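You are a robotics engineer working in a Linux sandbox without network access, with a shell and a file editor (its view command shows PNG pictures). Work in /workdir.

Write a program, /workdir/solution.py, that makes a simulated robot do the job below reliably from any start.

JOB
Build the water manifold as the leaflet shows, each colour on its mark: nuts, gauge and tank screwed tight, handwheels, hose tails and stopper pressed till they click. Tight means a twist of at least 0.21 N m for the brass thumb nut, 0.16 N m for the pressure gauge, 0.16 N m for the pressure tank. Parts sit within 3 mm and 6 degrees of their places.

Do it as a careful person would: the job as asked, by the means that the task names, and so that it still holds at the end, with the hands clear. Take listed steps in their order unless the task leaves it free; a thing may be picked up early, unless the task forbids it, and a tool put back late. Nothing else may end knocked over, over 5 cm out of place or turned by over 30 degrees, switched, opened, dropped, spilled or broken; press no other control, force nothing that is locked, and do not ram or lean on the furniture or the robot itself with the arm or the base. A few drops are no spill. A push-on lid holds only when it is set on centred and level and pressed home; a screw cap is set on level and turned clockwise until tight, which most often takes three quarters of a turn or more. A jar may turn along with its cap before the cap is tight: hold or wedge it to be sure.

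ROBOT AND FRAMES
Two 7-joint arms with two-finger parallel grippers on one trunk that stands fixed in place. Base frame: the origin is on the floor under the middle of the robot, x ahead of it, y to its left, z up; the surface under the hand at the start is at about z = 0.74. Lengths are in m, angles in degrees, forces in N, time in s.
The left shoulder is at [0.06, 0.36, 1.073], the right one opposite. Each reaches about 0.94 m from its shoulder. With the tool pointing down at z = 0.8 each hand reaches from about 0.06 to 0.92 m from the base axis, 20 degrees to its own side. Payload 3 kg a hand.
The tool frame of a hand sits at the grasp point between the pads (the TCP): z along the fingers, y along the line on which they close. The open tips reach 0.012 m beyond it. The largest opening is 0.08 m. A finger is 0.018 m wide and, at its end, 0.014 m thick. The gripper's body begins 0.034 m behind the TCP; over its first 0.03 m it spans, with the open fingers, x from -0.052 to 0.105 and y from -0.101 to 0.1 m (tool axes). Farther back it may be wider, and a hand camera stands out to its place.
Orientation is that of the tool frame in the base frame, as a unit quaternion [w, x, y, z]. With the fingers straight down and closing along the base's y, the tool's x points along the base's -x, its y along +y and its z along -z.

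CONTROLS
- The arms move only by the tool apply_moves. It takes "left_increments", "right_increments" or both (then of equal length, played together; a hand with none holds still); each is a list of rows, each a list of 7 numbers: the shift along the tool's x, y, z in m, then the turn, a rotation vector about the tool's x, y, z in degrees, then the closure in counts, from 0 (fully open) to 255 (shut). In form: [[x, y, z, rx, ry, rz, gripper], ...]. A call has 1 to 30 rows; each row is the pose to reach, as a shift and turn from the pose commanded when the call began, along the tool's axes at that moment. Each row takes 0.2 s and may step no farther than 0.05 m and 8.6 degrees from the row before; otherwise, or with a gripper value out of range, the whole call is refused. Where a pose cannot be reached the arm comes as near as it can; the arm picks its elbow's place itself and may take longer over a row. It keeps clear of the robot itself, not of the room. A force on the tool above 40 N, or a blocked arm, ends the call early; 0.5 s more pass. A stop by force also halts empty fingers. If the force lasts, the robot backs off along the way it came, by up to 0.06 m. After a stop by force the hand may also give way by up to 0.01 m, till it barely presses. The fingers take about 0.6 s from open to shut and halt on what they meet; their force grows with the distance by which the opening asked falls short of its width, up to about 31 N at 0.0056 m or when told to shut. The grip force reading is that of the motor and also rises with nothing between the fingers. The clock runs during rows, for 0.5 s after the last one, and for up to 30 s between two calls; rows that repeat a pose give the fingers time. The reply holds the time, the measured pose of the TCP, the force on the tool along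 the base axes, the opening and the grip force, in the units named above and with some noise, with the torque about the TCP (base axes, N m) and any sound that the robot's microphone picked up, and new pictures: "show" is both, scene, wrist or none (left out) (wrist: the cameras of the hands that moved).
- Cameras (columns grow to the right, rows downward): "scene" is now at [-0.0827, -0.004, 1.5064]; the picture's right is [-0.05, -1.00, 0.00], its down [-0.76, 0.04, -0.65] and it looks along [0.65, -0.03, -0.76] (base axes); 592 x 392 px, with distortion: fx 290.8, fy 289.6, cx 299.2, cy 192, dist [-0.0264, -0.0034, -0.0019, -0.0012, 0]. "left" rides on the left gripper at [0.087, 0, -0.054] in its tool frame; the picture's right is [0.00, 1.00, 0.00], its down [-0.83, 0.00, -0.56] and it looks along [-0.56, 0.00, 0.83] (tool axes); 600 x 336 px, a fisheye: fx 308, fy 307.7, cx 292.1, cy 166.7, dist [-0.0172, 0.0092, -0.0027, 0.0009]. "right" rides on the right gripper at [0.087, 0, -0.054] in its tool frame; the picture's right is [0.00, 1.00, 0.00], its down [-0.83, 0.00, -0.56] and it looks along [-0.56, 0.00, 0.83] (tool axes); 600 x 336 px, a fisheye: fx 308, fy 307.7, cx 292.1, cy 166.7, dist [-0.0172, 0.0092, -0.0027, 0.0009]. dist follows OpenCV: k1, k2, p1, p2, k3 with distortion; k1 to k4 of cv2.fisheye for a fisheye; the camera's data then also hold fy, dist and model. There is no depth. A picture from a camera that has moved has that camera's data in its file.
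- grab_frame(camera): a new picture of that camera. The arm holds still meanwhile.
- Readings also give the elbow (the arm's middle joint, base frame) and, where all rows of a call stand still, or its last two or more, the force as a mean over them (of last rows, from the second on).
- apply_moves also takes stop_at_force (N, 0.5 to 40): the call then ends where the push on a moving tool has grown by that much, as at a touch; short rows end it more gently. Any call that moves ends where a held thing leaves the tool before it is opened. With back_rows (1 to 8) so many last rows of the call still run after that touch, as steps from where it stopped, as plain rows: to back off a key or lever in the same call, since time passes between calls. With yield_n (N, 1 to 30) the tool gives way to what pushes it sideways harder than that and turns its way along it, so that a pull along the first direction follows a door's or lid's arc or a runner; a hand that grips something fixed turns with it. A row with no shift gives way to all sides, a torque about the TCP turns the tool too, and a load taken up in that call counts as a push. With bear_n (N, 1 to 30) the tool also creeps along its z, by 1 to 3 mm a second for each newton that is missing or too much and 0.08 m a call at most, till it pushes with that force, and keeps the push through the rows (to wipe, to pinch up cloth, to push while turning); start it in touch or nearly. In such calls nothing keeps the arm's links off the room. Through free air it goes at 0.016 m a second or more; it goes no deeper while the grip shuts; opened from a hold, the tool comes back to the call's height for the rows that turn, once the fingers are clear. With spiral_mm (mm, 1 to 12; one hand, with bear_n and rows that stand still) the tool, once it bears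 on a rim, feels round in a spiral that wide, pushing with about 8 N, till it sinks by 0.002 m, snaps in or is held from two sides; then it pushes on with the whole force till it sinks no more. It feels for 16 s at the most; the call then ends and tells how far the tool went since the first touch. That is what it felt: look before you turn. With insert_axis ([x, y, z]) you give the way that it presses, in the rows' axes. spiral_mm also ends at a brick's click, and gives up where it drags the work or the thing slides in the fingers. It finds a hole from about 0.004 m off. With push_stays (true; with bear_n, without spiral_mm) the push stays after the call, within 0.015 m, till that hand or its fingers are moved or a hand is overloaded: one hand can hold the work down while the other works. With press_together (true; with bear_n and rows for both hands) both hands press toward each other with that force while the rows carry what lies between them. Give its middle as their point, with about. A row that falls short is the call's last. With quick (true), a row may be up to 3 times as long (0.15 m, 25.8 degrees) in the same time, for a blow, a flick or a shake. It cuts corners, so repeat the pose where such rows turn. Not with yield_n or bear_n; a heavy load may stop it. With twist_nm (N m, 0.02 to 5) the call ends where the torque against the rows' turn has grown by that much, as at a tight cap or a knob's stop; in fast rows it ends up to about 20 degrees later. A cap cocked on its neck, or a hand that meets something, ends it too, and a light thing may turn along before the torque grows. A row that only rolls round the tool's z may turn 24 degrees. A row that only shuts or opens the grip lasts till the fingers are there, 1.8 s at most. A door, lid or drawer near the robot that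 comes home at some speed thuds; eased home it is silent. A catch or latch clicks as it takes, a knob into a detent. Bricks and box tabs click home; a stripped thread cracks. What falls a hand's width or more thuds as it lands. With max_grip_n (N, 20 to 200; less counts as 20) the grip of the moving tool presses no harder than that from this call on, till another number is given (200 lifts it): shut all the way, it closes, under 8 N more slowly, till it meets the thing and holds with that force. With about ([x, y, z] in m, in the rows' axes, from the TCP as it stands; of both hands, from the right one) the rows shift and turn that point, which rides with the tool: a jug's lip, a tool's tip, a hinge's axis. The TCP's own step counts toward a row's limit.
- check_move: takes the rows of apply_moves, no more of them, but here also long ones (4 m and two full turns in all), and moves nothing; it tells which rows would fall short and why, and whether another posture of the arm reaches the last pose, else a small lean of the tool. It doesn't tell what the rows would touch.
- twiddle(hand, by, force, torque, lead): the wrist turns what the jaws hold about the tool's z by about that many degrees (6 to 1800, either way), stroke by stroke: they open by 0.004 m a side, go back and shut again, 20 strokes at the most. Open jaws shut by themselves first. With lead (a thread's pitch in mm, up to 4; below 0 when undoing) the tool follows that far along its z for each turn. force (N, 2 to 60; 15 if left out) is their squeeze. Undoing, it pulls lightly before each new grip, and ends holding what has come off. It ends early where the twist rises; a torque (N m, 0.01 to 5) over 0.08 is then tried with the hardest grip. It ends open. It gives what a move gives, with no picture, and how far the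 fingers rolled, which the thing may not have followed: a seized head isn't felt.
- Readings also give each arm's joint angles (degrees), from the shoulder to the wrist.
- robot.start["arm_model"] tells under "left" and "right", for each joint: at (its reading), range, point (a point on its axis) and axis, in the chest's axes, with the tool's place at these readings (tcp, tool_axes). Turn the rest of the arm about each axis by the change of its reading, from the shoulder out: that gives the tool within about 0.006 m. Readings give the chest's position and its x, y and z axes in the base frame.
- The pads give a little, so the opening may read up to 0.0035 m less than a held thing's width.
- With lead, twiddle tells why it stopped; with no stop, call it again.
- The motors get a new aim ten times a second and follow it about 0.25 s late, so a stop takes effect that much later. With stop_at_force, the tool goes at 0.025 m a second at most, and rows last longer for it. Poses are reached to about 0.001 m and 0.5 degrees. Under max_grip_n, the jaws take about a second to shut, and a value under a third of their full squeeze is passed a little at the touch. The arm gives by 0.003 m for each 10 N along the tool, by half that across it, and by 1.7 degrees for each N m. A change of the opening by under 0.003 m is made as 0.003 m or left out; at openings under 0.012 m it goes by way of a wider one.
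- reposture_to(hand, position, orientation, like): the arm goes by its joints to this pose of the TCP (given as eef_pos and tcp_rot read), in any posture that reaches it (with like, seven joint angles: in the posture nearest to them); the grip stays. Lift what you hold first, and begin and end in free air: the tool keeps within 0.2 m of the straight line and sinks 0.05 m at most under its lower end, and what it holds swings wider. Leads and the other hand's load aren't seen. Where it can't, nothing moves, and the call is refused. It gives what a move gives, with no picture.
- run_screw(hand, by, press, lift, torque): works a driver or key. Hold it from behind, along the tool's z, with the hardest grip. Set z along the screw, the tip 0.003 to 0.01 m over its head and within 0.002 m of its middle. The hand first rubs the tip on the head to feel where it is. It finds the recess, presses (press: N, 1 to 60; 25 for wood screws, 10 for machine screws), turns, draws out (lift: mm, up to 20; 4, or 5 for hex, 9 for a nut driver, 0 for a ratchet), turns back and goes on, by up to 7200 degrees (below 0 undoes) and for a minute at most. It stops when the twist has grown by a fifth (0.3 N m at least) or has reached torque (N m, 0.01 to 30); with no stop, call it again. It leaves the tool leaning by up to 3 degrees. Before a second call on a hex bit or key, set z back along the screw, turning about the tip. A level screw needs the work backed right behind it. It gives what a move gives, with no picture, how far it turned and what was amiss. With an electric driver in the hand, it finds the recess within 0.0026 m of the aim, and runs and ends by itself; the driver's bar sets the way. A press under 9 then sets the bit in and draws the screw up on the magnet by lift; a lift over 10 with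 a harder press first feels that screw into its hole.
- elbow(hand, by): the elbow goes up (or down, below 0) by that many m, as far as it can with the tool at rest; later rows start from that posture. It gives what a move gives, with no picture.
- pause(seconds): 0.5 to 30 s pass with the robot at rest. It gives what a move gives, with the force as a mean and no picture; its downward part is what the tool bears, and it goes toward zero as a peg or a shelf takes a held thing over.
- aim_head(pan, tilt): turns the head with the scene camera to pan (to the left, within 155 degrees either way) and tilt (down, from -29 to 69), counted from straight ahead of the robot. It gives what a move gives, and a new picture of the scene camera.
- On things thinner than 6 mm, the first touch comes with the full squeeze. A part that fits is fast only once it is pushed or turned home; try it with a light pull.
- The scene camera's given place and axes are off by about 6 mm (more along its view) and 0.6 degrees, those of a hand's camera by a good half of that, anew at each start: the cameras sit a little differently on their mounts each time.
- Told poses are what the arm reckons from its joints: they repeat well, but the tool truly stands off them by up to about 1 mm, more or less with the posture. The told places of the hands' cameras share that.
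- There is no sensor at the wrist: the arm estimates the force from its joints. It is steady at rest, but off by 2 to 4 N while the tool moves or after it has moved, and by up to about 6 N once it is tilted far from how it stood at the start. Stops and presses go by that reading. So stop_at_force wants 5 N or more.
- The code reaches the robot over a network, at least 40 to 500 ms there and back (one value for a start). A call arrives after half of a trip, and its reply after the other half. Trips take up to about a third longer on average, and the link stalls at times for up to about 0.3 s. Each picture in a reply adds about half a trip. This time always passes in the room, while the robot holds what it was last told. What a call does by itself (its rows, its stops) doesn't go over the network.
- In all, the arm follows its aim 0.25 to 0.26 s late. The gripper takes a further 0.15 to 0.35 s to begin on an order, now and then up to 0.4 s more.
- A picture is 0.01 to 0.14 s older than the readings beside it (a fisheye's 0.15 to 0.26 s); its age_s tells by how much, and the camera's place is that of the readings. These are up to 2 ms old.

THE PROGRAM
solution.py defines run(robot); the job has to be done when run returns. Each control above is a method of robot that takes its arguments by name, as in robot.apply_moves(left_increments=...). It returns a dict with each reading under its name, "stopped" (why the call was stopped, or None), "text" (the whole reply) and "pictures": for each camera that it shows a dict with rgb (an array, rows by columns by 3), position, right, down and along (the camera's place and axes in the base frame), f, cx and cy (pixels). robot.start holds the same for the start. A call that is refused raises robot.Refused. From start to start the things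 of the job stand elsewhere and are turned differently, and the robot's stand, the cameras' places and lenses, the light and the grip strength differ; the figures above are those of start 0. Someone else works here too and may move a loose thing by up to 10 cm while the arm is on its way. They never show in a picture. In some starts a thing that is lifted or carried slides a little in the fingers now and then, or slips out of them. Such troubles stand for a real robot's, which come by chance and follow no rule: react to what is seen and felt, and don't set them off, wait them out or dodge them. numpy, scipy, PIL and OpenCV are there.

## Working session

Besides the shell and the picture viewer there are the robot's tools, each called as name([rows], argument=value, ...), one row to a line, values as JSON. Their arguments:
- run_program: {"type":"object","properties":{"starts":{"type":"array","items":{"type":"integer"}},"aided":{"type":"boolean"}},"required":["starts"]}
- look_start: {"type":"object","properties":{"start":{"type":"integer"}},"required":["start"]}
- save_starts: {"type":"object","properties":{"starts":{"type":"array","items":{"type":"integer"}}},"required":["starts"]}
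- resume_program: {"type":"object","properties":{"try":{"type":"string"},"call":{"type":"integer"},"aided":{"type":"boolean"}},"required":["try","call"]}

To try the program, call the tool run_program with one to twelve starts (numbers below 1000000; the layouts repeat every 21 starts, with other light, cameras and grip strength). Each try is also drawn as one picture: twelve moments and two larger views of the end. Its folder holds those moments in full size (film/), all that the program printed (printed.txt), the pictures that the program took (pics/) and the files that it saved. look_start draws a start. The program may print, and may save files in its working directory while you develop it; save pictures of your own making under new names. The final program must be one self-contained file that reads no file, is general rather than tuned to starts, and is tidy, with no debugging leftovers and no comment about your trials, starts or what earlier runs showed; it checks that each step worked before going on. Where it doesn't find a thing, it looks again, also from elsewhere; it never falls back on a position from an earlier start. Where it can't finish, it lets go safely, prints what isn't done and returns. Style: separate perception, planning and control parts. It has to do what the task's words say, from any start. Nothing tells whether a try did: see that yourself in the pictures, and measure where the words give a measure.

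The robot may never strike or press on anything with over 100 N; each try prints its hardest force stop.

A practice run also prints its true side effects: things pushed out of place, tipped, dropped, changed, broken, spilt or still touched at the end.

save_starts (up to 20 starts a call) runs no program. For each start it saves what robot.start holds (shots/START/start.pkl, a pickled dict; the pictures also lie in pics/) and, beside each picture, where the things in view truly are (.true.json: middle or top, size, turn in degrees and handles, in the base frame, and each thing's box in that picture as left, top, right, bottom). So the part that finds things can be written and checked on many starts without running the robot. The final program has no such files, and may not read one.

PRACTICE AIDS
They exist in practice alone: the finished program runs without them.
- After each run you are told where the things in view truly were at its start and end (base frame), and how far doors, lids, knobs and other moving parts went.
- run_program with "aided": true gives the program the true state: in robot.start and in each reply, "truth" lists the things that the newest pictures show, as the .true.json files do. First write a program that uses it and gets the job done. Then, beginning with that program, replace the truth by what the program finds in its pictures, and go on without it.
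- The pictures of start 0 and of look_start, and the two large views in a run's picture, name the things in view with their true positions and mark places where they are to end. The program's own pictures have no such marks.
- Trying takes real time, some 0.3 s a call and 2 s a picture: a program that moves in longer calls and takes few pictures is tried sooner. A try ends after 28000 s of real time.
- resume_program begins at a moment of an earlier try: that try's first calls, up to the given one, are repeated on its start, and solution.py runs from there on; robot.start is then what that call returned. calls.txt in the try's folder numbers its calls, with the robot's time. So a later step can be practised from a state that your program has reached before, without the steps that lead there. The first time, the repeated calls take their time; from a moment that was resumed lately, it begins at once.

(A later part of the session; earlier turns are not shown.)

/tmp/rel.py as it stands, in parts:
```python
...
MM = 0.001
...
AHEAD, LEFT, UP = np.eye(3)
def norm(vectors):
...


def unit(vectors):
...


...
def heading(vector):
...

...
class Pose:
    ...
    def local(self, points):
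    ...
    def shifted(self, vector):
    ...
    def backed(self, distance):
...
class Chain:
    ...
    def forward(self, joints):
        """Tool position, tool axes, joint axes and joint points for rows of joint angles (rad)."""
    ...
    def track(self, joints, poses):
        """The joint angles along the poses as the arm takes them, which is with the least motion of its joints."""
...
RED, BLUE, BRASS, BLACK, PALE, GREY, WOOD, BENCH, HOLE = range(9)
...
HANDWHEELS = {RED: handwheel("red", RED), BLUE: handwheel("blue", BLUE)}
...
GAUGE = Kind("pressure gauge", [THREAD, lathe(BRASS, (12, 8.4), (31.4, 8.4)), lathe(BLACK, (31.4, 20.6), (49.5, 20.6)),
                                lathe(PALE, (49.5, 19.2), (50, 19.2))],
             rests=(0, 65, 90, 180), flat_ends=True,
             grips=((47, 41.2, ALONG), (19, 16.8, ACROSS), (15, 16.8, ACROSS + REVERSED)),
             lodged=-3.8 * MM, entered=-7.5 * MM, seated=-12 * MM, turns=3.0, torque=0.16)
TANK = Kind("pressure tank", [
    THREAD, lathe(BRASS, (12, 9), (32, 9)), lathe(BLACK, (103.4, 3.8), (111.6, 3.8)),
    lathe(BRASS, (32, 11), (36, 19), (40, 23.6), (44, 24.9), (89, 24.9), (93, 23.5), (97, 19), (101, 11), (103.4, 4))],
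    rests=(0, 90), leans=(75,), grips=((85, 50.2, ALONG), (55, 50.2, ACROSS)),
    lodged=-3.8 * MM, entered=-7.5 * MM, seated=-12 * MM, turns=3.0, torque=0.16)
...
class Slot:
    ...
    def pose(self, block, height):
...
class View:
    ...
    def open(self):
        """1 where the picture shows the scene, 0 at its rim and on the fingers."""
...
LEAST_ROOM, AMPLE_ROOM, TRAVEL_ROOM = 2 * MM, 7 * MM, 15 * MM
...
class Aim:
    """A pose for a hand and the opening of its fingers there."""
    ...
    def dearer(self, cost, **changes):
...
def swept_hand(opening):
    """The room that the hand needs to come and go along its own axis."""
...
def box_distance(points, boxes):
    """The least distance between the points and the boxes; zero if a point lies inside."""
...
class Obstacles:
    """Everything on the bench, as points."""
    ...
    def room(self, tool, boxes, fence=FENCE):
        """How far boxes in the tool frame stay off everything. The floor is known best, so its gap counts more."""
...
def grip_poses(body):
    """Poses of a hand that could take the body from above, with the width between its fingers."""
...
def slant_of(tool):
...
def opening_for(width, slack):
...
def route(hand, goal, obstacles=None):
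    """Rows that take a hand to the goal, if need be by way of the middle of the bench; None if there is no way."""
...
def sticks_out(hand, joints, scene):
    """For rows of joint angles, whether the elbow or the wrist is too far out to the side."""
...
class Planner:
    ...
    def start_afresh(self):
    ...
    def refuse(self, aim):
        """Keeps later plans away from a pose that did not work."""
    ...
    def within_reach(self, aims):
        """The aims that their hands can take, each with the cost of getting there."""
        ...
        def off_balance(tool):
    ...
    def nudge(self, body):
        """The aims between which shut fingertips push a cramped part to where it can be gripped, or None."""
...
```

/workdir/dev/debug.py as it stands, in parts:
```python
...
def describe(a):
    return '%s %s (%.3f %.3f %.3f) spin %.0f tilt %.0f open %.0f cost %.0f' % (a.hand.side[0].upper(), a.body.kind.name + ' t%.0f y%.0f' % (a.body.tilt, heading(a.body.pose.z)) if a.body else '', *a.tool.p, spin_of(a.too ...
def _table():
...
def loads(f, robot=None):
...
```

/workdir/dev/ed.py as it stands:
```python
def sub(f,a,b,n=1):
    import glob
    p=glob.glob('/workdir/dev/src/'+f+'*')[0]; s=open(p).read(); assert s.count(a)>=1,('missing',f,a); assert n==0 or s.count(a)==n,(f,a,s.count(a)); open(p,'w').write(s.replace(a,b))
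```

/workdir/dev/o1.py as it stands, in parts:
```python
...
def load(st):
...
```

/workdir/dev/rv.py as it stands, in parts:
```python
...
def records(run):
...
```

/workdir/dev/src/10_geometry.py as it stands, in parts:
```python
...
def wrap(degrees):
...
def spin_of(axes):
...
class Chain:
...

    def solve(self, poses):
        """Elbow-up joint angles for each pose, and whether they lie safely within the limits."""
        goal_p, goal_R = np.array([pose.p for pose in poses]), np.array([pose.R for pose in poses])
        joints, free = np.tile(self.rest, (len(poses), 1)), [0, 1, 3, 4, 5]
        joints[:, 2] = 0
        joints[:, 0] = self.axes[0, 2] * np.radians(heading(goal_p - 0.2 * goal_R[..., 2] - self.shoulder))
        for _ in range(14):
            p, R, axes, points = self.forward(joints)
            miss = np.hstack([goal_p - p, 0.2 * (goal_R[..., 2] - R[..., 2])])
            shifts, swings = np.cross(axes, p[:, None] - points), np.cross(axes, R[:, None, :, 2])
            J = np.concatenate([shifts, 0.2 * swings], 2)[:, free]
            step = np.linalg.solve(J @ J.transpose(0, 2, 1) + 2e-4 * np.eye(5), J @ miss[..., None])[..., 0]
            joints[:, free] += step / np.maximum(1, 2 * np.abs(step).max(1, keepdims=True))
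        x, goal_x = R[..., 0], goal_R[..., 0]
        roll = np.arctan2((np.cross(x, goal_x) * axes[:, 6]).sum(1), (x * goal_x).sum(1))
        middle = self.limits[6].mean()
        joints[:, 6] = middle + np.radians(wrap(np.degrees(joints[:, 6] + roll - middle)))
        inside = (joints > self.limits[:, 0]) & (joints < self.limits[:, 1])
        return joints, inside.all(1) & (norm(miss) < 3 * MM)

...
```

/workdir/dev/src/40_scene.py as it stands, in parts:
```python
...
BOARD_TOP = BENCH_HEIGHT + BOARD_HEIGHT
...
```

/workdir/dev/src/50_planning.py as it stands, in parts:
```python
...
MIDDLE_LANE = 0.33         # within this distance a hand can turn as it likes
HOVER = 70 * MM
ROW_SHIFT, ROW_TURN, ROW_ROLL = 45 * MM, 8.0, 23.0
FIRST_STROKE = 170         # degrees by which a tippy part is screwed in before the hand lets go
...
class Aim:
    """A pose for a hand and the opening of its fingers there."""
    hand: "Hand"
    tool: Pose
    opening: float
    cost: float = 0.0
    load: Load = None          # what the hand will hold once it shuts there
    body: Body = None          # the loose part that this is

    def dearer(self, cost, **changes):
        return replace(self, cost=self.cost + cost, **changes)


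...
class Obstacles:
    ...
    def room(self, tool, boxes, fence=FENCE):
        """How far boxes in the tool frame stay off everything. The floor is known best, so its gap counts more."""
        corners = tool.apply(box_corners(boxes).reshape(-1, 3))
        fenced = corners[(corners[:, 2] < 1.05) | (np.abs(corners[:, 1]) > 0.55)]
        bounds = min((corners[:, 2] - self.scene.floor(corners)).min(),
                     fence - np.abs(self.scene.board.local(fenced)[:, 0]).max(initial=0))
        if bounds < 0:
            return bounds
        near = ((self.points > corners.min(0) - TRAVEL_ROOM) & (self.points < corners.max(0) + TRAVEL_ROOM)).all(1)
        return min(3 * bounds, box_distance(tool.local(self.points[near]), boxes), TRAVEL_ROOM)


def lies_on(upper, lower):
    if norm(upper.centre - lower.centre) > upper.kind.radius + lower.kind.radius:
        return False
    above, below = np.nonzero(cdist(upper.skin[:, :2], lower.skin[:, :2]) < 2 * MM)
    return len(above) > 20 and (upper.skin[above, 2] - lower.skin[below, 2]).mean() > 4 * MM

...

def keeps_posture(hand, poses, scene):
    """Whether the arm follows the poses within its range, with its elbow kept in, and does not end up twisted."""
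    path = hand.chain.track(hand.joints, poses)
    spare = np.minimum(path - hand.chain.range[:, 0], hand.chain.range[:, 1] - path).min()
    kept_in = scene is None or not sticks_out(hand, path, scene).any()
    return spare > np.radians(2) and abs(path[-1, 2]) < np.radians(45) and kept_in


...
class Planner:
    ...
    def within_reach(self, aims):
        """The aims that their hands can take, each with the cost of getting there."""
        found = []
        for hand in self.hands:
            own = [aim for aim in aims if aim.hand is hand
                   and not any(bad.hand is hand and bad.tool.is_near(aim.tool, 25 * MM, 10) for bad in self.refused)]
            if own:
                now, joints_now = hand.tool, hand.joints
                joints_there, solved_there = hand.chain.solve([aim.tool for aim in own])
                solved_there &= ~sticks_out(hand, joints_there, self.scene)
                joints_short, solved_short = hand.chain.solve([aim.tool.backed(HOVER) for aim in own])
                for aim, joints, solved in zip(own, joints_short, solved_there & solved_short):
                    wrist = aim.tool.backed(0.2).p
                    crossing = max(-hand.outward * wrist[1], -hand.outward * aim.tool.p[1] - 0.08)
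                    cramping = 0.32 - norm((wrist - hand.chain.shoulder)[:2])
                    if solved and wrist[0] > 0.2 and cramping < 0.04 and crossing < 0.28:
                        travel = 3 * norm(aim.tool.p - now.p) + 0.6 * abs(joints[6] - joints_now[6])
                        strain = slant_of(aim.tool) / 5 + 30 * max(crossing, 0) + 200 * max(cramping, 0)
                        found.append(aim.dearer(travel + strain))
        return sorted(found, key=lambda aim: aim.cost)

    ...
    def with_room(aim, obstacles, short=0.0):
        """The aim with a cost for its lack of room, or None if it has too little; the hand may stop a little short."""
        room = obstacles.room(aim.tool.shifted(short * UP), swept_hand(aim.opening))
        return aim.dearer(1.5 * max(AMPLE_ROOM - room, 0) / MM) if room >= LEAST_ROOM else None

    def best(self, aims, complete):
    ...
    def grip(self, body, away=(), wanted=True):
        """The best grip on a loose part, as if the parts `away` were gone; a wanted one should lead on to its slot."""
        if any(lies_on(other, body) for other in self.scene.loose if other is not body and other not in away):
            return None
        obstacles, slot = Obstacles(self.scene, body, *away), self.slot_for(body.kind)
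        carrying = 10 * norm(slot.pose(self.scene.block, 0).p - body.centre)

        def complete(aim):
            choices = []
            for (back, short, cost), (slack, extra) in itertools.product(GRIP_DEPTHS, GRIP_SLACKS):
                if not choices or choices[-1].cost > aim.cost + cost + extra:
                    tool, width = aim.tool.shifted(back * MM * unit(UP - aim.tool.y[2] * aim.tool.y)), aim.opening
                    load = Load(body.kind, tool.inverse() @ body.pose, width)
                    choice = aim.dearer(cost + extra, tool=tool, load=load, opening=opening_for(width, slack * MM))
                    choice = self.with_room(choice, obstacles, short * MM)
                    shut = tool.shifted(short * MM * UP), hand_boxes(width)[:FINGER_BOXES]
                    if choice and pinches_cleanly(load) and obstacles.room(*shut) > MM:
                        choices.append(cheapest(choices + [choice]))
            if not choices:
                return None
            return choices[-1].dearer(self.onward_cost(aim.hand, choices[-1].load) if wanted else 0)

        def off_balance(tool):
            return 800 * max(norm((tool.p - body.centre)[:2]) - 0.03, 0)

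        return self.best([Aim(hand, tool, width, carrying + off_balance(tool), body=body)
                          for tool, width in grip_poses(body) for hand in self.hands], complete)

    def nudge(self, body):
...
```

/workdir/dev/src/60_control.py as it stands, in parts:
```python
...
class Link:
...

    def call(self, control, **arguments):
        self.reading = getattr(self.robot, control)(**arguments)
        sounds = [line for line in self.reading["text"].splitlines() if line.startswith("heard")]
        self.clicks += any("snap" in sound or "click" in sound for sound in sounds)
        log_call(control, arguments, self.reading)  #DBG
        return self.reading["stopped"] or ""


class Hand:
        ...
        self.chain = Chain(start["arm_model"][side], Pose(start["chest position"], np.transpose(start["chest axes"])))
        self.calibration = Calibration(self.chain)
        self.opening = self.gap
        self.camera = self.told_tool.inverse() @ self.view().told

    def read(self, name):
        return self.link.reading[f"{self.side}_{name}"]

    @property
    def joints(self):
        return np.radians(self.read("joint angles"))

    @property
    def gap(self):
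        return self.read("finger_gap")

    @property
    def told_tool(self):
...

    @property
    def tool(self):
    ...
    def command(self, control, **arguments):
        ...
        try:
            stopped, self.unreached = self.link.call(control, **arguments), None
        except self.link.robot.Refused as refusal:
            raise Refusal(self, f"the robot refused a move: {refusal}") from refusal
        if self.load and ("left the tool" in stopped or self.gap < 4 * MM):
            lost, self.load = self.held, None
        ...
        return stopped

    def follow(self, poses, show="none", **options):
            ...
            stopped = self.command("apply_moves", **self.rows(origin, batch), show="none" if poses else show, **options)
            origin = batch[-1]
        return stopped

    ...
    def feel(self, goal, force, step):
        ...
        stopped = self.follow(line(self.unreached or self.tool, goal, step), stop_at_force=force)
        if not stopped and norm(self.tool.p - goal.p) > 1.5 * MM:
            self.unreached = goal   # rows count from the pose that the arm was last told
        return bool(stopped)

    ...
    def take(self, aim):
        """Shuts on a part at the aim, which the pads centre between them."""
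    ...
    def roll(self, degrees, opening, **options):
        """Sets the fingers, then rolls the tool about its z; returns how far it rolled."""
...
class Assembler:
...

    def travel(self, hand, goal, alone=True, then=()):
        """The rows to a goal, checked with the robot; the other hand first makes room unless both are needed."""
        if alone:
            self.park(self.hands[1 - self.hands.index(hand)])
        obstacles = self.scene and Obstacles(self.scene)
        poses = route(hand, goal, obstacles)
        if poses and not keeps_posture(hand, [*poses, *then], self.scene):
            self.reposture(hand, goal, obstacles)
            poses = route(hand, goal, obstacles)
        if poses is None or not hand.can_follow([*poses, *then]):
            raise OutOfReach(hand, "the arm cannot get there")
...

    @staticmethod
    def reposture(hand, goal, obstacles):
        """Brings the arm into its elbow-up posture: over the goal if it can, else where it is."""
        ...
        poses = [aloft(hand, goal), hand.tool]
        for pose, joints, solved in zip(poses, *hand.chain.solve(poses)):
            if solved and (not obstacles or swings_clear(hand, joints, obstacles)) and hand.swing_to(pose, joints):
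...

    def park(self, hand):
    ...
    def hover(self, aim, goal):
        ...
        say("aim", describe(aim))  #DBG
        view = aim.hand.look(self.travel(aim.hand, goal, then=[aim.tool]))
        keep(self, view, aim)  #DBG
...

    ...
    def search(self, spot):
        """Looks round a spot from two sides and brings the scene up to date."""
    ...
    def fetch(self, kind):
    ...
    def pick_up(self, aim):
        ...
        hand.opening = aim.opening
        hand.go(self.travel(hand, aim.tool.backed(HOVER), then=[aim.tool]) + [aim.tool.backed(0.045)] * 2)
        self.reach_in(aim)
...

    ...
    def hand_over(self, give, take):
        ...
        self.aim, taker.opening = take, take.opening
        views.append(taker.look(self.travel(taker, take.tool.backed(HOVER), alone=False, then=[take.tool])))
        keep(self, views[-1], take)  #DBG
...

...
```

View /workdir/runs/026_start91/film.png

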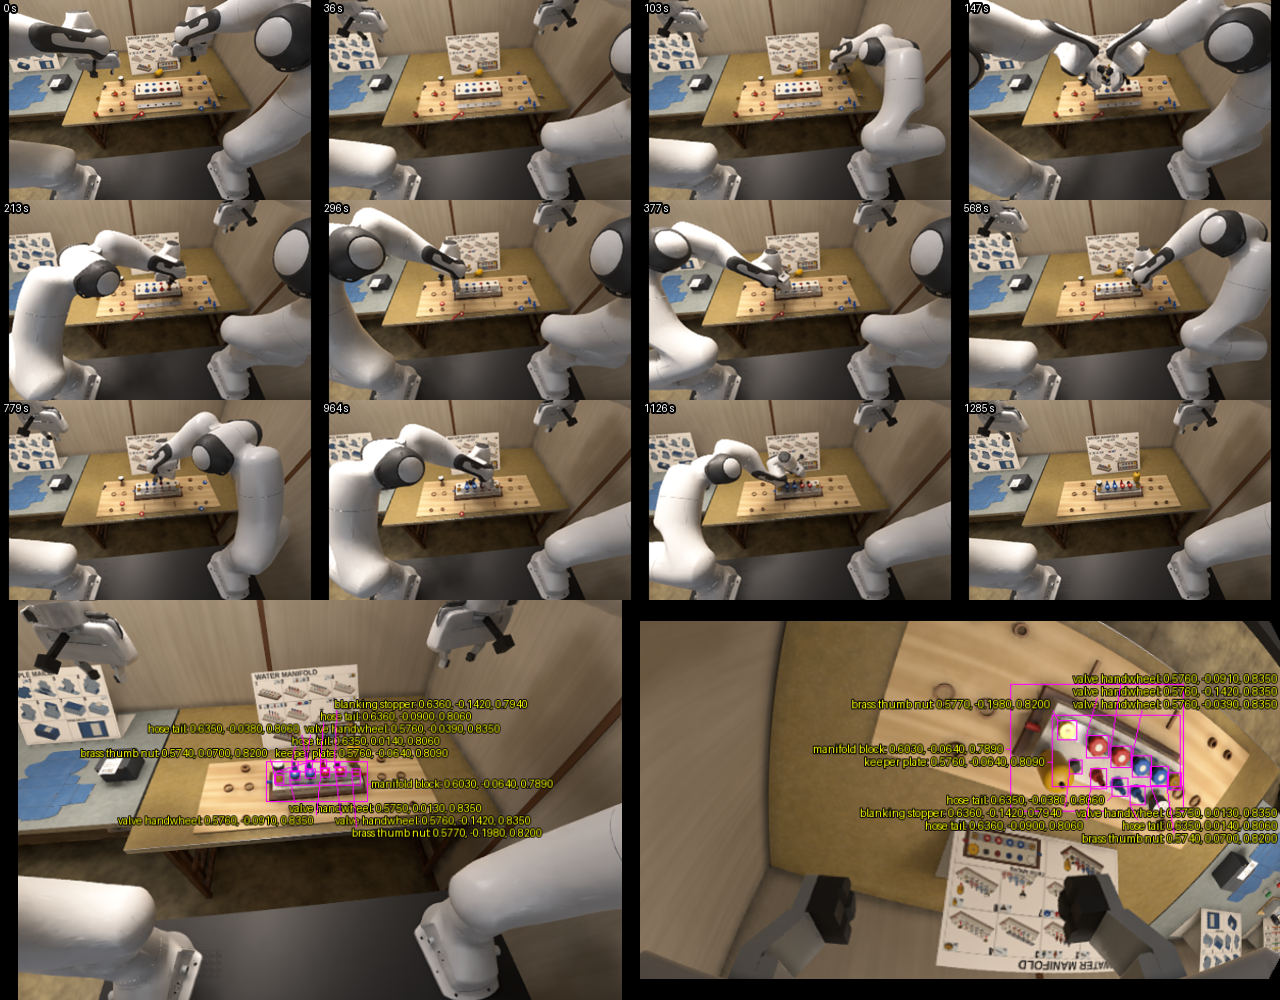

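```bash
cd /workdir; export OMP_NUM_THREADS=1; sed -n 1,25p dev/rv.py | cut -c1-220; awk '$1>=455 && $1<=463' runs/026_start93/calls.log | sed -E 's/ T \[[^]]*\]//' | cut -c1-300; awk '$1>=450 && $1<=464' runs/026_start93/log.txt | cut -c1-200; python3 - <<'EOF'
import pickle,numpy as np
np.set_printoptions(precision=3,suppress=True,linewidth=200)
S=pickle.load(open('/workdir/shots/79/start.pkl','rb'))
for k in ('left','right'):
    m=S['arm_model'][k]; print(k,m['at']); print(np.c_[m['point'],m['axis']]); print(m['tcp'])
EOF
```

```text
exec(open('/workdir/dev/lib.py').read())
exec(open('/workdir/dev/debug.py').read().replace("def say(*a):","def _say(*a):").replace("def keep(","def _keep("))
def records(run):
    R=[]
    with open(glob.glob(f'/workdir/runs/{run}*/views.pkl')[0] if '_' not in run else f'/workdir/runs/{run}/views.pkl','rb') as f:
        while True:
            try: R.append(loads(f))
            except EOFError: break
    return R
def held(r): return [Body(l.kind,r['tools'][s]@l.pose) for s,l in r.get('loads',{}).items() if l]
def full(r,view=None,scale=1,extra=()):
    v=view or r['view']; S=r['scene']
    im=draw(v,[Body(MARKS,S.block)]+[S.installed(s) for s in S.filled]+S.loose+held(r)+list(extra),215/v.white.mean(),scale)
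    cv2.putText(im,'%d %s'%(r['call'],r['where']),(5,15),0,0.5,(255,255,255),1); return im
if __name__=='__main__':
    R=records(sys.argv[1]); want=[int(a) for a in sys.argv[2:]]
    if not want: print([(r['call'],r['where']) for r in R])
    else: sheet([full(r,v) for r in R if r['call'] in want for v in r.get('views',[r.get('view')])],'/workdir/v/a.png',2 if len(want)<5 else 3)
455 1029.3 2344 r apply_moves 21 {} [0.7481, -0.1023, 0.8236] spin -174.8 tilt 24.0 gap 0.0331 F [-0.3, 0.9, -1.4] q [18.5, 44.5, 1.0, 98.5, -25.3, 15.0, -142.8] elb [0.3249, -0.2698, 1.241]  []
457 1032.3 2349 r apply_moves 3 {} [0.7585, -0.1032, 0.7982] spin -175.5 tilt 25.1 gap 0.0331 F [-0.7, 1.5, -1.0] q [19.3, 48.9, -0.5, 95.0, -26.1, 12.8, -141.1] elb [0.336, -0.2639, 1.218]  []
458 1034.8 2352 r apply_moves 9 {'stop_at_force': 8} [0.778, -0.1018, 0.7591] spin -175.4 tilt 25.1 gap 0.0331 F [0.0, 0.9, -0.8] q [18.8, 56.8, -0.3, 86.7, -26.2, 13.5, -141.6] elb [0.3533, -0.2611, 1.177]  ['the right forearm leant on something, up to 7 N']
459 1036.0 2355 r apply_moves 2 {} [0.7782, -0.1014, 0.7592] spin -175.4 tilt 25.2 gap 0.0331 F [-0.6, 1.2, -1.1] q [19.0, 56.8, -0.4, 86.7, -26.2, 13.5, -141.4] elb [0.3531, -0.2601, 1.1769]  ['the right forearm leant on something, up to 10 N']
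460 1037.2 2358 r apply_moves 2 {} [0.7777, -0.1012, 0.7589] spin -175.7 tilt 25.2 gap 0.0331 F [0.5, 1.3, -1.3] q [18.4, 56.8, 0.2, 86.9, -26.0, 13.0, -141.7] elb [0.3541, -0.2622, 1.177]  ['the right forearm leant on something, up to 14 N']
461 1038.7 2362 r apply_moves 2 {'max_grip_n': 200} [0.7775, -0.1011, 0.7592] spin -175.8 tilt 25.2 gap 0.018 F [0.5, 1.6, 1.0] q [18.6, 56.7, 0.0, 87.0, -26.1, 13.0, -141.4] elb [0.3529, -0.2612, 1.1769]  ['the right forearm leant on something, up to 16 N']
462 1040.2 2366 r apply_moves 4 {} [0.7754, -0.1018, 0.7855] spin -175.7 tilt 24.6 gap 0.018 F [0.2, 0.7, -2.1] q [17.6, 52.9, 1.3, 89.4, -26.2, 15.0, -142.1] elb [0.3469, -0.267, 1.198]  ['the right forearm leant on something, up to 8 N']
 450  1017    > apply_moves {'stop_at_force': 34}  ['heard: snap']
 450  1017 press to 0.9 1
 451  1018 ===== pressure gauge at -134 mm along the block real 2330
 451  1018 aim R pressure gauge t66 y5 (0.775 -0.098 0.757) spin -175 tilt 24 open 33 cost 77
 455  1029 confirm pressure gauge ag 0.87 share 0.97 shift [ 0.07 -0.1   0.03]
 455  1029 pick R pressure gauge t65 y5 (0.776 -0.098 0.757) spin -175 tilt 25 open 33 cost 75
 458  1035    > apply_moves {'stop_at_force': 8}  ['the right forearm leant on something, up to 7 N']
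 459  1036    > apply_moves {}  ['the right forearm leant on something, up to 10 N']
 460  1037    > apply_moves {}  ['the right forearm leant on something, up to 14 N']
 461  1039    > apply_moves {'max_grip_n': 200}  ['the right forearm leant on something, up to 16 N']
 462  1040    > apply_moves {}  ['the right forearm leant on something, up to 8 N']
 462  1040 aim R pressure gauge t90 y-0 (0.483 0.004 0.778) spin 180 tilt 0 open 27 cost 1
 464  1046 load pressure gauge firm 0.47 slid 0.43 ag 0.62 n 64 was [-18.89   0.     7.93] [ 1. -0. -0.] is [-19.31   0.93   6.23] [ 1.   -0.    0.01]
left [-10.08, -12.59, 2.55, 137.68, 0.69, 54.9, -7.94]
[[ 0.06   0.36   0.     0.     0.    -1.   ]
 [ 0.06   0.36   0.    -0.175  0.985  0.   ]
 [-0.008  0.348  0.308  0.215  0.038 -0.976]
 [ 0.072  0.358  0.326 -0.132  0.991  0.01 ]
 [ 0.43   0.408  0.173 -0.81  -0.114  0.575]
 [ 0.43   0.408  0.173 -0.139  0.99  -0.   ]
 [ 0.517  0.42   0.066 -0.     0.     1.   ]]
[0.5174, 0.4198, -0.0339]
right [18.22, -6.0, 5.37, 125.79, 0.63, 60.24, 23.27]
[[ 0.06  -0.36   0.     0.     0.     1.   ]
 [ 0.06  -0.36   0.    -0.313  0.95   0.   ]
 [ 0.029 -0.37   0.314 -0.099 -0.033  0.995]
 [ 0.104 -0.338  0.323 -0.4    0.917 -0.01 ]
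 [ 0.447 -0.189  0.204  0.797  0.342 -0.497]
 [ 0.447 -0.189  0.204 -0.395  0.919 -0.   ]
 [ 0.528 -0.154  0.097 -0.001 -0.001 -1.   ]]
[0.528, -0.1544, -0.0035]
```

```bash
cd /workdir; export OMP_NUM_THREADS=1; cat > /tmp/t.py <<'EOF'
exec(open('dev/rv.py').read().split("if __name__")[0])
import re
def load_calls(run):
    out=[]
    for l in open(f'/workdir/runs/{run}/calls.log'):
        m=re.search(r' q \[(.*?)\]',l); out.append((int(l.split()[0]),'left' if l.split()[3]=='l' else 'right',np.radians([float(x) for x in m.group(1).split(',')]),'leant' in l))
    return out
def chain_of(run):
    f=sorted(glob.glob(f'/workdir/runs/{run}/ckpt_*.pkl'))[0]; job,_=loads(open(f,'rb')); return {h.side:h.chain for h in job.hands}
for run,calls in (('026_start91',(506,508,509,510)),('026_start93',(455,457,458,461,462))):
    R=records(run); C=chain_of(run)
    for n,side,q,lean in load_calls(run):
        if n in calls:
            S=[r for r in R if r['call']<=n][-1]['scene']; O=Obstacles(S).points
            p,Rm,ax,pt=(v[0] for v in C[side].forward(q[None])); W=pt[5]; f=unit(pt[3]-pt[4]); f=ax[4]*np.sign(ax[4]@f)
            print(run,n,side,lean,'W',W*1000,'ax6',ax[5],'back',f)
            for name,c in (('W',W),('+',W+0.08*ax[5]),('-',W-0.08*ax[5])):
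                d=norm(O-c); i=d.argmin(); loc=np.array([(O[i]-W)@v for v in (np.cross(ax[5],f),ax[5],f)])
                print('     ',name,'%.0f'%(d[i]*1000),O[i]*1000,'in link5 (across, ax6, back)',loc*1000)
EOF
python3 /tmp/t.py
```

```text
026_start91 506 left False W [628.53   5.32 992.96] ax6 [0.7  0.67 0.27] back [-0.66  0.44  0.61]
      W 156 [631.26  13.33 837.16] in link5 (across, ax6, back) [-120.57  -34.96  -92.66]
      + 181 [648.46  67.72 837.16] in link5 (across, ax6, back) [-148.33   13.22  -79.92]
      - 129 [572.06 -41.31 842.16] in link5 (across, ax6, back) [-100.83 -111.14  -74.74]
026_start91 508 left False W [644.99  63.58 938.14] ax6 [0.82 0.29 0.49] back [-0.57  0.5   0.65]
      W 101 [646.8   64.21 837.16] in link5 (across, ax6, back) [-59.2  -47.99 -66.28]
      + 153 [650.7   77.35 836.66] in link5 (across, ax6, back) [-70.4  -41.18 -62.21]
      - 58 [574.84  31.68 841.66] in link5 (across, ax6, back) [ -26.05 -114.32  -38.74]
026_start91 509 left True W [651.76  60.4  934.21] ax6 [0.81 0.33 0.48] back [-0.59  0.51  0.63]
      W 97 [646.8   64.21 837.16] in link5 (across, ax6, back) [-61.8  -49.79 -56.21]
      + 152 [650.7   77.35 836.66] in link5 (across, ax6, back) [-72.69 -42.51 -52.11]
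      - 54 [581.57  27.93 841.66] in link5 (across, ax6, back) [ -27.77 -112.44  -33.66]
026_start91 510 left True W [631.4   76.13 976.5 ] ax6 [0.82 0.22 0.53] back [-0.56  0.49  0.67]
      W 139 [631.97  77.6  837.16] in link5 (across, ax6, back) [-73.81 -72.84 -93.09]
      + 188 [648.87  79.21 837.16] in link5 (across, ax6, back) [ -77.04  -58.62 -101.79]
      - 96 [570.97  32.13 841.66] in link5 (across, ax6, back) [ -26.2  -130.4   -77.96]
026_start93 455 right False W [ 604.95 -168.8   983.45] ax6 [-0.62  0.74 -0.25] back [-0.57 -0.21  0.8 ]
      W 144 [ 591.6  -158.48  840.58] in link5 (across, ax6, back) [ -79.17   51.15 -108.67]
      + 124 [ 567.15 -103.83  840.59] in link5 (across, ax6, back) [ -57.75  106.99 -106.18]
      - 169 [ 645.28 -202.35  836.08] in link5 (across, ax6, back) [ -80.35  -13.73 -133.51]
026_start93 457 right False W [ 613.88 -170.27  956.78] ax6 [-0.63  0.73 -0.27] back [-0.56 -0.19  0.81]
      W 119 [ 593.91 -155.35  840.58] in link5 (across, ax6, back) [-62.18  54.27 -85.5 ]
      + 95 [ 569.57 -106.87  840.59] in link5 (across, ax6, back) [-43.59 105.02 -80.94]
      - 146 [ 645.28 -202.35  836.08] in link5 (across, ax6, back) [ -67.52  -11.18 -109.08]
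026_start93 458 right True W [ 633.   -167.35  917.25] ax6 [-0.62  0.74 -0.27] back [-0.56 -0.19  0.8 ]
      W 83 [ 640.95 -151.83  836.09] in link5 (across, ax6, back) [-28.75  28.1  -72.63]
      + 55 [ 580.03 -102.69  841.09] in link5 (across, ax6, back) [-27.07 100.85 -43.39]
      - 112 [ 645.28 -202.35  836.08] in link5 (across, ax6, back) [-59.31 -11.75 -65.64]
026_start93 461 right True W [ 631.87 -167.41  916.76] ax6 [-0.62  0.74 -0.26] back [-0.56 -0.19  0.81]
      W 83 [ 637.53 -150.48  836.09] in link5 (across, ax6, back) [-28.83  29.98 -71.39]
      + 55 [ 580.03 -102.69  841.09] in link5 (across, ax6, back) [-26.57  99.74 -44.12]
      - 111 [ 645.28 -202.35  836.08] in link5 (across, ax6, back) [-58.22 -13.12 -65.95]
026_start93 462 right True W [ 630.61 -167.77  944.39] ax6 [-0.62  0.75 -0.25] back [-0.58 -0.21  0.79]
      W 110 [ 637.53 -150.48  836.09] in link5 (across, ax6, back) [-45.62  36.11 -93.22]
      + 83 [ 580.03 -102.69  841.09] in link5 (across, ax6, back) [-43.45 105.9  -66.02]
      - 136 [ 645.28 -202.35  836.08] in link5 (across, ax6, back) [-74.31  -7.33 -86.98]
```

```bash
cd /workdir; export OMP_NUM_THREADS=1; cp -r dev/src dev/src_v27pre; cat > /tmp/e.py <<'EOF'
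exec(open('/workdir/dev/ed.py').read())
sub('50','''HOVER = 70 * MM
''','''FOREARM_RADIUS, FOREARM_ROOM = 56 * MM, 25 * MM
FOLDED = 0.303             # with the wrist any nearer to the shoulder's axis, the elbow is at its end
HOVER = 70 * MM
''')
sub('50','''    body: Body = None          # the loose part that this is
''','''    body: Body = None          # the loose part that this is
    forearm: np.ndarray = None
''')
sub('50','''        return min(3 * bounds, box_distance(tool.local(self.points[near]), boxes), TRAVEL_ROOM)
''','''        return min(3 * bounds, box_distance(tool.local(self.points[near]), boxes), TRAVEL_ROOM)

    def forearm_room(self, centres):
        """How far a forearm through these points stays off everything."""
        lowest = centres[:, 2].min()
        near = self.points[self.points[:, 2] > lowest - FOREARM_RADIUS - FOREARM_ROOM]
        return min(cdist(centres, near).min(initial=lowest - BOARD_TOP) - FOREARM_RADIUS, FOREARM_ROOM)
''')
sub('50','''def keeps_posture(hand, poses, scene):
    """Whether the arm follows the poses within its range, with its elbow kept in, and does not end up twisted."""
    path = hand.chain.track(hand.joints, poses)
    spare = np.minimum(path - hand.chain.range[:, 0], hand.chain.range[:, 1] - path).min()
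    kept_in = scene is None or not sticks_out(hand, path, scene).any()
    return spare > np.radians(2) and abs(path[-1, 2]) < np.radians(45) and kept_in
''','''def forearms(hand, joints):
    """For rows of joint angles, points along the forearm's thick end, which stands out beside the wrist."""
    _, _, axes, points = hand.chain.forward(joints)
    return points[:, 5, None] - hand.outward * np.linspace(0, 80 * MM, 3)[:, None] * axes[:, 5, None]


def forearm_room(hand, poses, obstacles):
    return obstacles.forearm_room(np.vstack(forearms(hand, hand.chain.track(hand.joints, poses))))


def keeps_posture(hand, poses, obstacles):
    """Whether the arm follows the poses within its range and clear of everything, and does not end up twisted."""
    path = hand.chain.track(hand.joints, poses)
    if obstacles and (sticks_out(hand, path, obstacles.scene).any()
                      or obstacles.forearm_room(np.vstack(forearms(hand, path))) < FOREARM_ROOM / 2):
        return False
    spare = np.minimum(path - hand.chain.range[:, 0], hand.chain.range[:, 1] - path).min()
    return spare > np.radians(2) and abs(path[-1, 2]) < np.radians(45)
''')
sub('50','''                for aim, joints, solved in zip(own, joints_short, solved_there & solved_short):
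''','''                solved_both, arms = solved_there & solved_short, forearms(hand, joints_there)
                for aim, joints, solved, forearm in zip(own, joints_short, solved_both, arms):
''')
sub('50','''                    cramping = 0.32 - norm((wrist - hand.chain.shoulder)[:2])
                    if solved and wrist[0] > 0.2 and cramping < 0.04 and crossing < 0.28:
''','''                    folding = FOLDED - norm((wrist - hand.chain.shoulder)[:2])
                    if solved and wrist[0] > 0.2 and folding < 0.023 and crossing < 0.28:
''')
sub('50','''                        strain = slant_of(aim.tool) / 5 + 30 * max(crossing, 0) + 200 * max(cramping, 0)
                        found.append(aim.dearer(travel + strain))
''','''                        strain = 30 * max(crossing, 0) + np.interp(folding, (-0.017, 0, 0.003), (0, 4, 50))
                        found.append(aim.dearer(travel + slant_of(aim.tool) / 5 + strain, forearm=forearm))
''')
sub('50','''        return aim.dearer(1.5 * max(AMPLE_ROOM - room, 0) / MM) if room >= LEAST_ROOM else None
''','''        if room < LEAST_ROOM or (arm_room := obstacles.forearm_room(aim.forearm)) < AMPLE_ROOM:
            return None
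        return aim.dearer((1.5 * max(AMPLE_ROOM - room, 0) + FOREARM_ROOM - arm_room) / MM)
''')
sub('60','''        if poses and not keeps_posture(hand, [*poses, *then], self.scene):
            self.reposture(hand, goal, obstacles)
            poses = route(hand, goal, obstacles)
''','''        if poses and not keeps_posture(hand, [*poses, *then], obstacles):
            self.reposture(hand, goal, obstacles)
            poses = route(hand, goal, obstacles)
            if poses and obstacles and forearm_room(hand, [*poses, *then][1:] or poses, obstacles) < LEAST_ROOM:
                poses = None
''')
sub('60','''        if not stopped and norm(self.tool.p - goal.p) > 1.5 * MM:
''','''        if not stopped and not self.link.fell_short and norm(self.tool.p - goal.p) > 1.5 * MM:
''')
sub('60','''    def call(self, control, **arguments):''','''    @property
    def fell_short(self):
        return "out of reach" in self.reading["text"]

    def call(self, control, **arguments):''')
sub('60','''            origin = batch[-1]
''','''            origin = self.tool if self.link.fell_short else batch[-1]
''')
sub('60','''        try:
            stopped, self.unreached = self.link.call(control, **arguments), None
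''','''        self.unreached = None
        try:
            stopped = self.link.call(control, **arguments)
''')
EOF
python3 /tmp/e.py; cat > /tmp/t.py <<'EOF'
exec(open('dev/rv.py').read().split("if __name__")[0])
import re
def job_at(run,call):
    job,_=loads(open(f'/workdir/runs/{run}/ckpt_{call}.pkl','rb')); reading={}
    for l in open(f'/workdir/runs/{run}/calls.log'):
        if int(l.split()[0])>call: break
        side='left' if l.split()[3]=='l' else 'right'; q=[float(x) for x in re.search(r' q \[(.*?)\]',l).group(1).split(',')]
        h=next(h for h in job.hands if h.side==side); p,R,_,_=h.chain.forward(np.radians(q)[None])
        reading.update({side+'_joint angles':q,side+'_eef_pos':p[0],side+'_tcp_rot':np.roll(Rotation.from_matrix(R[0]).as_quat(),1),side+'_finger_gap':float(re.search(r'gap (\S+)',l).group(1))})
    job.link.reading=reading; return job
if __name__=='__main__':
  for run,call,kind in (('026_start100',477,HANDWHEELS[RED]),('026_start91',504,TANK),('026_start93',451,GAUGE)):
    job=job_at(run,call); P=job.planner; P.start_afresh()
    for i in range(4):
        t=time.time(); a=P.fetch(kind)
        if not a: print(run,None); break
        print(run,describe(a),'arm room %.0f'%(Obstacles(job.scene).forearm_room(a.forearm)*1000),'%.1fs'%(time.time()-t)); P.refuse(a)
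EOF
cp /tmp/t.py dev/t_job.py; python3 dev/t_job.py
```

```text
026_start100 R red handwheel t0 y55 (0.334 0.276 0.764) spin 105 tilt 0 open 49 cost 15 arm room 25 2.0s
026_start100 R red handwheel t0 y55 (0.334 0.276 0.764) spin 120 tilt 0 open 49 cost 16 arm room 25 1.4s
026_start100 R red handwheel t0 y55 (0.334 0.276 0.764) spin 135 tilt 0 open 49 cost 16 arm room 25 1.4s
026_start100 R red handwheel t0 y55 (0.334 0.276 0.764) spin 150 tilt 0 open 49 cost 16 arm room 25 1.6s
026_start91 L pressure tank t90 y-44 (0.795 -0.078 0.769) spin -47 tilt 25 open 66 cost 52 arm room 9 6.4s
026_start91 L pressure tank t90 y-44 (0.795 -0.078 0.769) spin 133 tilt 25 open 66 cost 54 arm room 9 3.8s
026_start91 R pressure tank t90 y-44 (0.795 -0.078 0.767) spin -44 tilt 15 open 66 cost 72 arm room 25 3.3s
026_start91 R pressure tank t90 y-44 (0.795 -0.078 0.769) spin 133 tilt 25 open 66 cost 89 arm room 9 2.8s
026_start93 None
```

```bash
cd /workdir; export OMP_NUM_THREADS=1; cat > /tmp/t.py <<'EOF'
exec(open('dev/t_job.py').read().rsplit("if __name__",1)[0])
job=job_at('026_start93',451); P=job.planner; S=job.scene
body=[b for b in S.loose if b.kind is GAUGE][0]; O=Obstacles(S,body)
print(body.centre,body.pose.z,'leaflet',S.leaflet.p,heading(S.leaflet.x),'block',S.block.p)
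aims=[Aim(h,t,opening_for(w,0.009),body=body) for t,w in grip_poses(body) for h in job.hands]
print(len(aims)); A=P.within_reach(aims); print(len(A))
rows=[]
for a in A:
    best=max((O.room(a.tool.shifted(b*MM*UP),swept_hand(a.opening)),b) for b in (0,2,4,6,9))
    if best[0]>0: rows.append((describe(a),'room %.1f at %d'%(best[0]*1000,best[1]),'arm %.0f'%(O.forearm_room(a.forearm)*1000)))
for r in rows[:30]: print(r)
t=time.time(); n=P.nudge(body); print(time.time()-t, n and (describe(n[0]),describe(n[1])))
EOF
python3 /tmp/t.py
```

```text
[ 0.78 -0.1   0.76] [0.91 0.09 0.41] leaflet [ 0.84 -0.24  0.74] -81.70301512697375 block [ 0.61 -0.17  0.8 ]
268
111
('R pressure gauge t66 y5 (0.775 -0.098 0.751) spin -175 tilt 24 open 26 cost 8', 'room 5.5 at 9', 'arm -5')
('R pressure gauge t66 y5 (0.778 -0.097 0.753) spin -175 tilt 24 open 26 cost 8', 'room 3.7 at 9', 'arm -3')
('L pressure gauge t66 y5 (0.775 -0.098 0.751) spin -175 tilt 24 open 26 cost 10', 'room 5.5 at 9', 'arm -4')
10.006271839141846 ('R pressure gauge t66 y5 (0.788 -0.137 0.762) spin 5 tilt 0 open 0 cost 10', 'R pressure gauge t66 y5 (0.782 -0.079 0.762) spin 5 tilt 0 open 0 cost 10')
```

```bash
cd /workdir; export OMP_NUM_THREADS=1; cat dev/x2.py; grep -l "open 0 cost" runs/*/log.txt | head -0; grep -h "aim . [a-z].* open 0 " runs/*/log.txt | head; cat > /tmp/t.py <<'EOF'
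exec(open('dev/t_job.py').read().rsplit("if __name__",1)[0])
src=open('dev/src/10_geometry.py').read().replace("def solve(self, poses):","def solve(self, poses, sw=0):").replace("joints[:, 2] = 0","joints[:, 2] = np.radians(sw)")
ns=dict(globals()); exec(src,ns)
job=job_at('026_start93',451); P=job.planner; S=job.scene
body=[b for b in S.loose if b.kind is GAUGE][0]; O=Obstacles(S,body)
t=[t for t,w in grip_poses(body) if abs(wrap(spin_of(t.R)+175))<2 and abs(slant_of(t)-24)<2][0].shifted(0.007*UP)
for h in job.hands:
  for sw in (-45,-30,-15,0,15,30,45):
    J,ok=ns['Chain'].solve(h.chain,[t],sw); pts=h.chain.forward(J)[3][0]
    print(h.side,sw,ok,np.degrees(J[0]).round(),'elbow',pts[3],'arm %.0f'%(1000*O.forearm_room(forearms(h,J)[0])))
EOF
python3 /tmp/t.py
```

```text
def _build(self):
    self.survey()
    for slot in SLOTS[-2:]:
        checkpoint(self, slot)
        self.install(slot)
Assembler.build = _build
 481  1135 aim R pressure tank t92 y87 (0.817 -0.120 0.772) spin -3 tilt 15 open 0 cost 5
 544  1211 aim R pressure tank t93 y-69 (0.647 -0.080 0.772) spin 21 tilt 15 open 0 cost 4
left -45 [False] [  47.   91.  -45.   29.   33.   50. -140.] elbow [0.32 0.17 1.01] arm 5
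left -30 [ True] [  44.   87.  -30.   31.   15.   47. -137.] elbow [0.32 0.17 1.02] arm 4
left -15 [ True] [  40.   85.  -15.   32.   -3.   46. -132.] elbow [0.32 0.17 1.02] arm 4
left 0 [ True] [  35.   85.    0.   30.  -21.   48. -128.] elbow [0.32 0.18 1.02] arm 4
left 15 [False] [  30.   87.   15.   28.  -38.   50. -125.] elbow [0.32 0.18 1.01] arm 5
left 30 [False] [  27.   90.   30.   25.  -54.   53. -124.] elbow [0.32 0.18 1.  ] arm 5
left 45 [False] [  24.   92.   45.   25.  -70.   56. -122.] elbow [0.32 0.18 1.  ] arm 6
right -45 [False] [  57.   72.  -45.   81.   68.   29. -198.] elbow [ 0.28 -0.12  1.12] arm 22
right -30 [ True] [  47.   64.  -30.   84.   46.   20. -189.] elbow [ 0.31 -0.16  1.15] arm 20
right -15 [ True] [  34.   58.  -15.   87.   15.   14. -171.] elbow [ 0.33 -0.2   1.17] arm 16
right 0 [ True] [  19.   57.    0.   86.  -22.   15. -146.] elbow [ 0.35 -0.26  1.18] arm 4
right 15 [ True] [   6.   59.   15.   83.  -48.   21. -131.] elbow [ 0.37 -0.3   1.17] arm 5
right 30 [ True] [  -5.   63.   30.   81.  -67.   28. -123.] elbow [ 0.38 -0.34  1.15] arm 5
right 45 [ True] [ -14.   70.   45.   81.  -82.   38. -120.] elbow [ 0.38 -0.38  1.13] arm 6
```

```bash
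cd /workdir; export OMP_NUM_THREADS=1; cat > /tmp/e.py <<'EOF'
exec(open('/workdir/dev/ed.py').read())
sub('10','''    def solve(self, poses):
        """Elbow-up joint angles for each pose, and whether they lie safely within the limits."""
''','''    def solve(self, poses, swivel=0):
        """Joint angles for each pose with the elbow up, or so swivelled, and whether they are safely within range."""
''')
sub('10','''        joints[:, 2] = 0
''','''        joints[:, 2] = np.radians(swivel)
''')
sub('50','''    forearm: np.ndarray = None
''','''    swivel: float = 0.0        # of the upper arm
    forearm: np.ndarray = None
''')
sub('50','''FOLDED = 0.303 ''','''RAISING_SWIVEL = -30       # brings the elbow inward and the forearm's thick end up
FOLDED = 0.303 ''')
sub('50','''                now, joints_now = hand.tool, hand.joints
                joints_there, solved_there = hand.chain.solve([aim.tool for aim in own])
''','''                now, joints_now, swivels = hand.tool, hand.joints, [aim.swivel for aim in own]
                joints_there, solved_there = hand.chain.solve([aim.tool for aim in own], swivels)
''')
sub('50','''hand.chain.solve([aim.tool.backed(HOVER) for aim in own])''','''hand.chain.solve([aim.tool.backed(HOVER) for aim in own], swivels)''')
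sub('50','''        return self.best([Aim(hand, tool, width, carrying + off_balance(tool), body=body)
                          for tool, width in grip_poses(body) for hand in self.hands], complete)
''','''        aims = [Aim(hand, tool, width, carrying + off_balance(tool), body=body)
                for tool, width in grip_poses(body) for hand in self.hands]
        return self.best(aims + self.swivelled(aims, obstacles), complete)

    def swivelled(self, aims, obstacles):
        """Those of the aims that leave the forearm little room, with the elbow in a place that may leave it more."""
        cramped = {aim.tool for aim in self.within_reach(aims) if obstacles.forearm_room(aim.forearm) < FOREARM_ROOM}
        return [aim.dearer(4, swivel=RAISING_SWIVEL) for aim in aims if aim.tool in cramped]
''')
sub('60','''    def travel(self, hand, goal, alone=True, then=()):
        """The rows to a goal, checked with the robot; the other hand first makes room unless both are needed."""
        if alone:
            self.park(self.hands[1 - self.hands.index(hand)])
        obstacles = self.scene and Obstacles(self.scene)
''','''    def travel(self, hand, goal, aim=None, alone=True):
        """The rows to a goal from which the hand can go on to its aim; the other hand makes room unless it is needed."""
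        if alone:
            self.park(self.hands[1 - self.hands.index(hand)])
        obstacles, then = self.scene and Obstacles(self.scene), [aim.tool] if aim else []
''')
sub('60','''            self.reposture(hand, goal, obstacles)
''','''            self.reposture(hand, goal, aim.swivel if aim else 0, obstacles)
''')
sub('60','''            if poses and obstacles and forearm_room(hand, [*poses, *then][1:] or poses, obstacles) < LEAST_ROOM:
''','''            if poses and obstacles and forearm_room(hand, [*poses, *then], obstacles) < LEAST_ROOM:
''')
sub('60','''    def reposture(hand, goal, obstacles):''','''    def reposture(hand, goal, swivel, obstacles):''')
sub('60','''zip(poses, *hand.chain.solve(poses)):''','''zip(poses, *hand.chain.solve(poses, swivel)):''')
sub('60','''self.travel(aim.hand, goal, then=[aim.tool])''','''self.travel(aim.hand, goal, aim)''')
sub('60','''self.travel(hand, aim.tool.backed(HOVER), then=[aim.tool])''','''self.travel(hand, aim.tool.backed(HOVER), aim)''')
sub('60','''self.travel(taker, take.tool.backed(HOVER), alone=False, then=[take.tool])''','''self.travel(taker, take.tool.backed(HOVER), take, alone=False)''')
s=open('/workdir/dev/debug.py').read().replace("a.opening * 1000, a.cost)","a.opening * 1000, a.cost) + (' SWIVEL' if a.swivel else '')"); open('/workdir/dev/debug.py','w').write(s)
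EOF
python3 /tmp/e.py; python3 dev/t_job.py
```

```text
026_start100 R red handwheel t0 y55 (0.334 0.276 0.764) spin 105 tilt 0 open 49 cost 15 arm room 25 2.2s
026_start100 R red handwheel t0 y55 (0.334 0.276 0.764) spin 120 tilt 0 open 49 cost 16 arm room 25 2.1s
026_start100 R red handwheel t0 y55 (0.334 0.276 0.764) spin 135 tilt 0 open 49 cost 16 arm room 25 2.2s
026_start100 R red handwheel t0 y55 (0.334 0.276 0.764) spin 150 tilt 0 open 49 cost 16 arm room 25 2.2s
026_start91 L pressure tank t90 y-44 (0.795 -0.078 0.769) spin -47 tilt 25 open 66 cost 52 arm room 9 9.0s
026_start91 L pressure tank t90 y-44 (0.795 -0.078 0.769) spin 133 tilt 25 open 66 cost 54 arm room 9 6.9s
026_start91 R pressure tank t90 y-44 (0.795 -0.078 0.767) spin -44 tilt 15 open 66 cost 72 arm room 25 6.3s
026_start91 R pressure tank t90 y-44 (0.795 -0.078 0.769) spin -47 tilt 25 open 66 cost 86 SWIVEL arm room 16 5.8s
026_start93 R pressure gauge t66 y5 (0.778 -0.097 0.757) spin -175 tilt 24 open 33 cost 95 SWIVEL arm room 13 2.5s
026_start93 None
```

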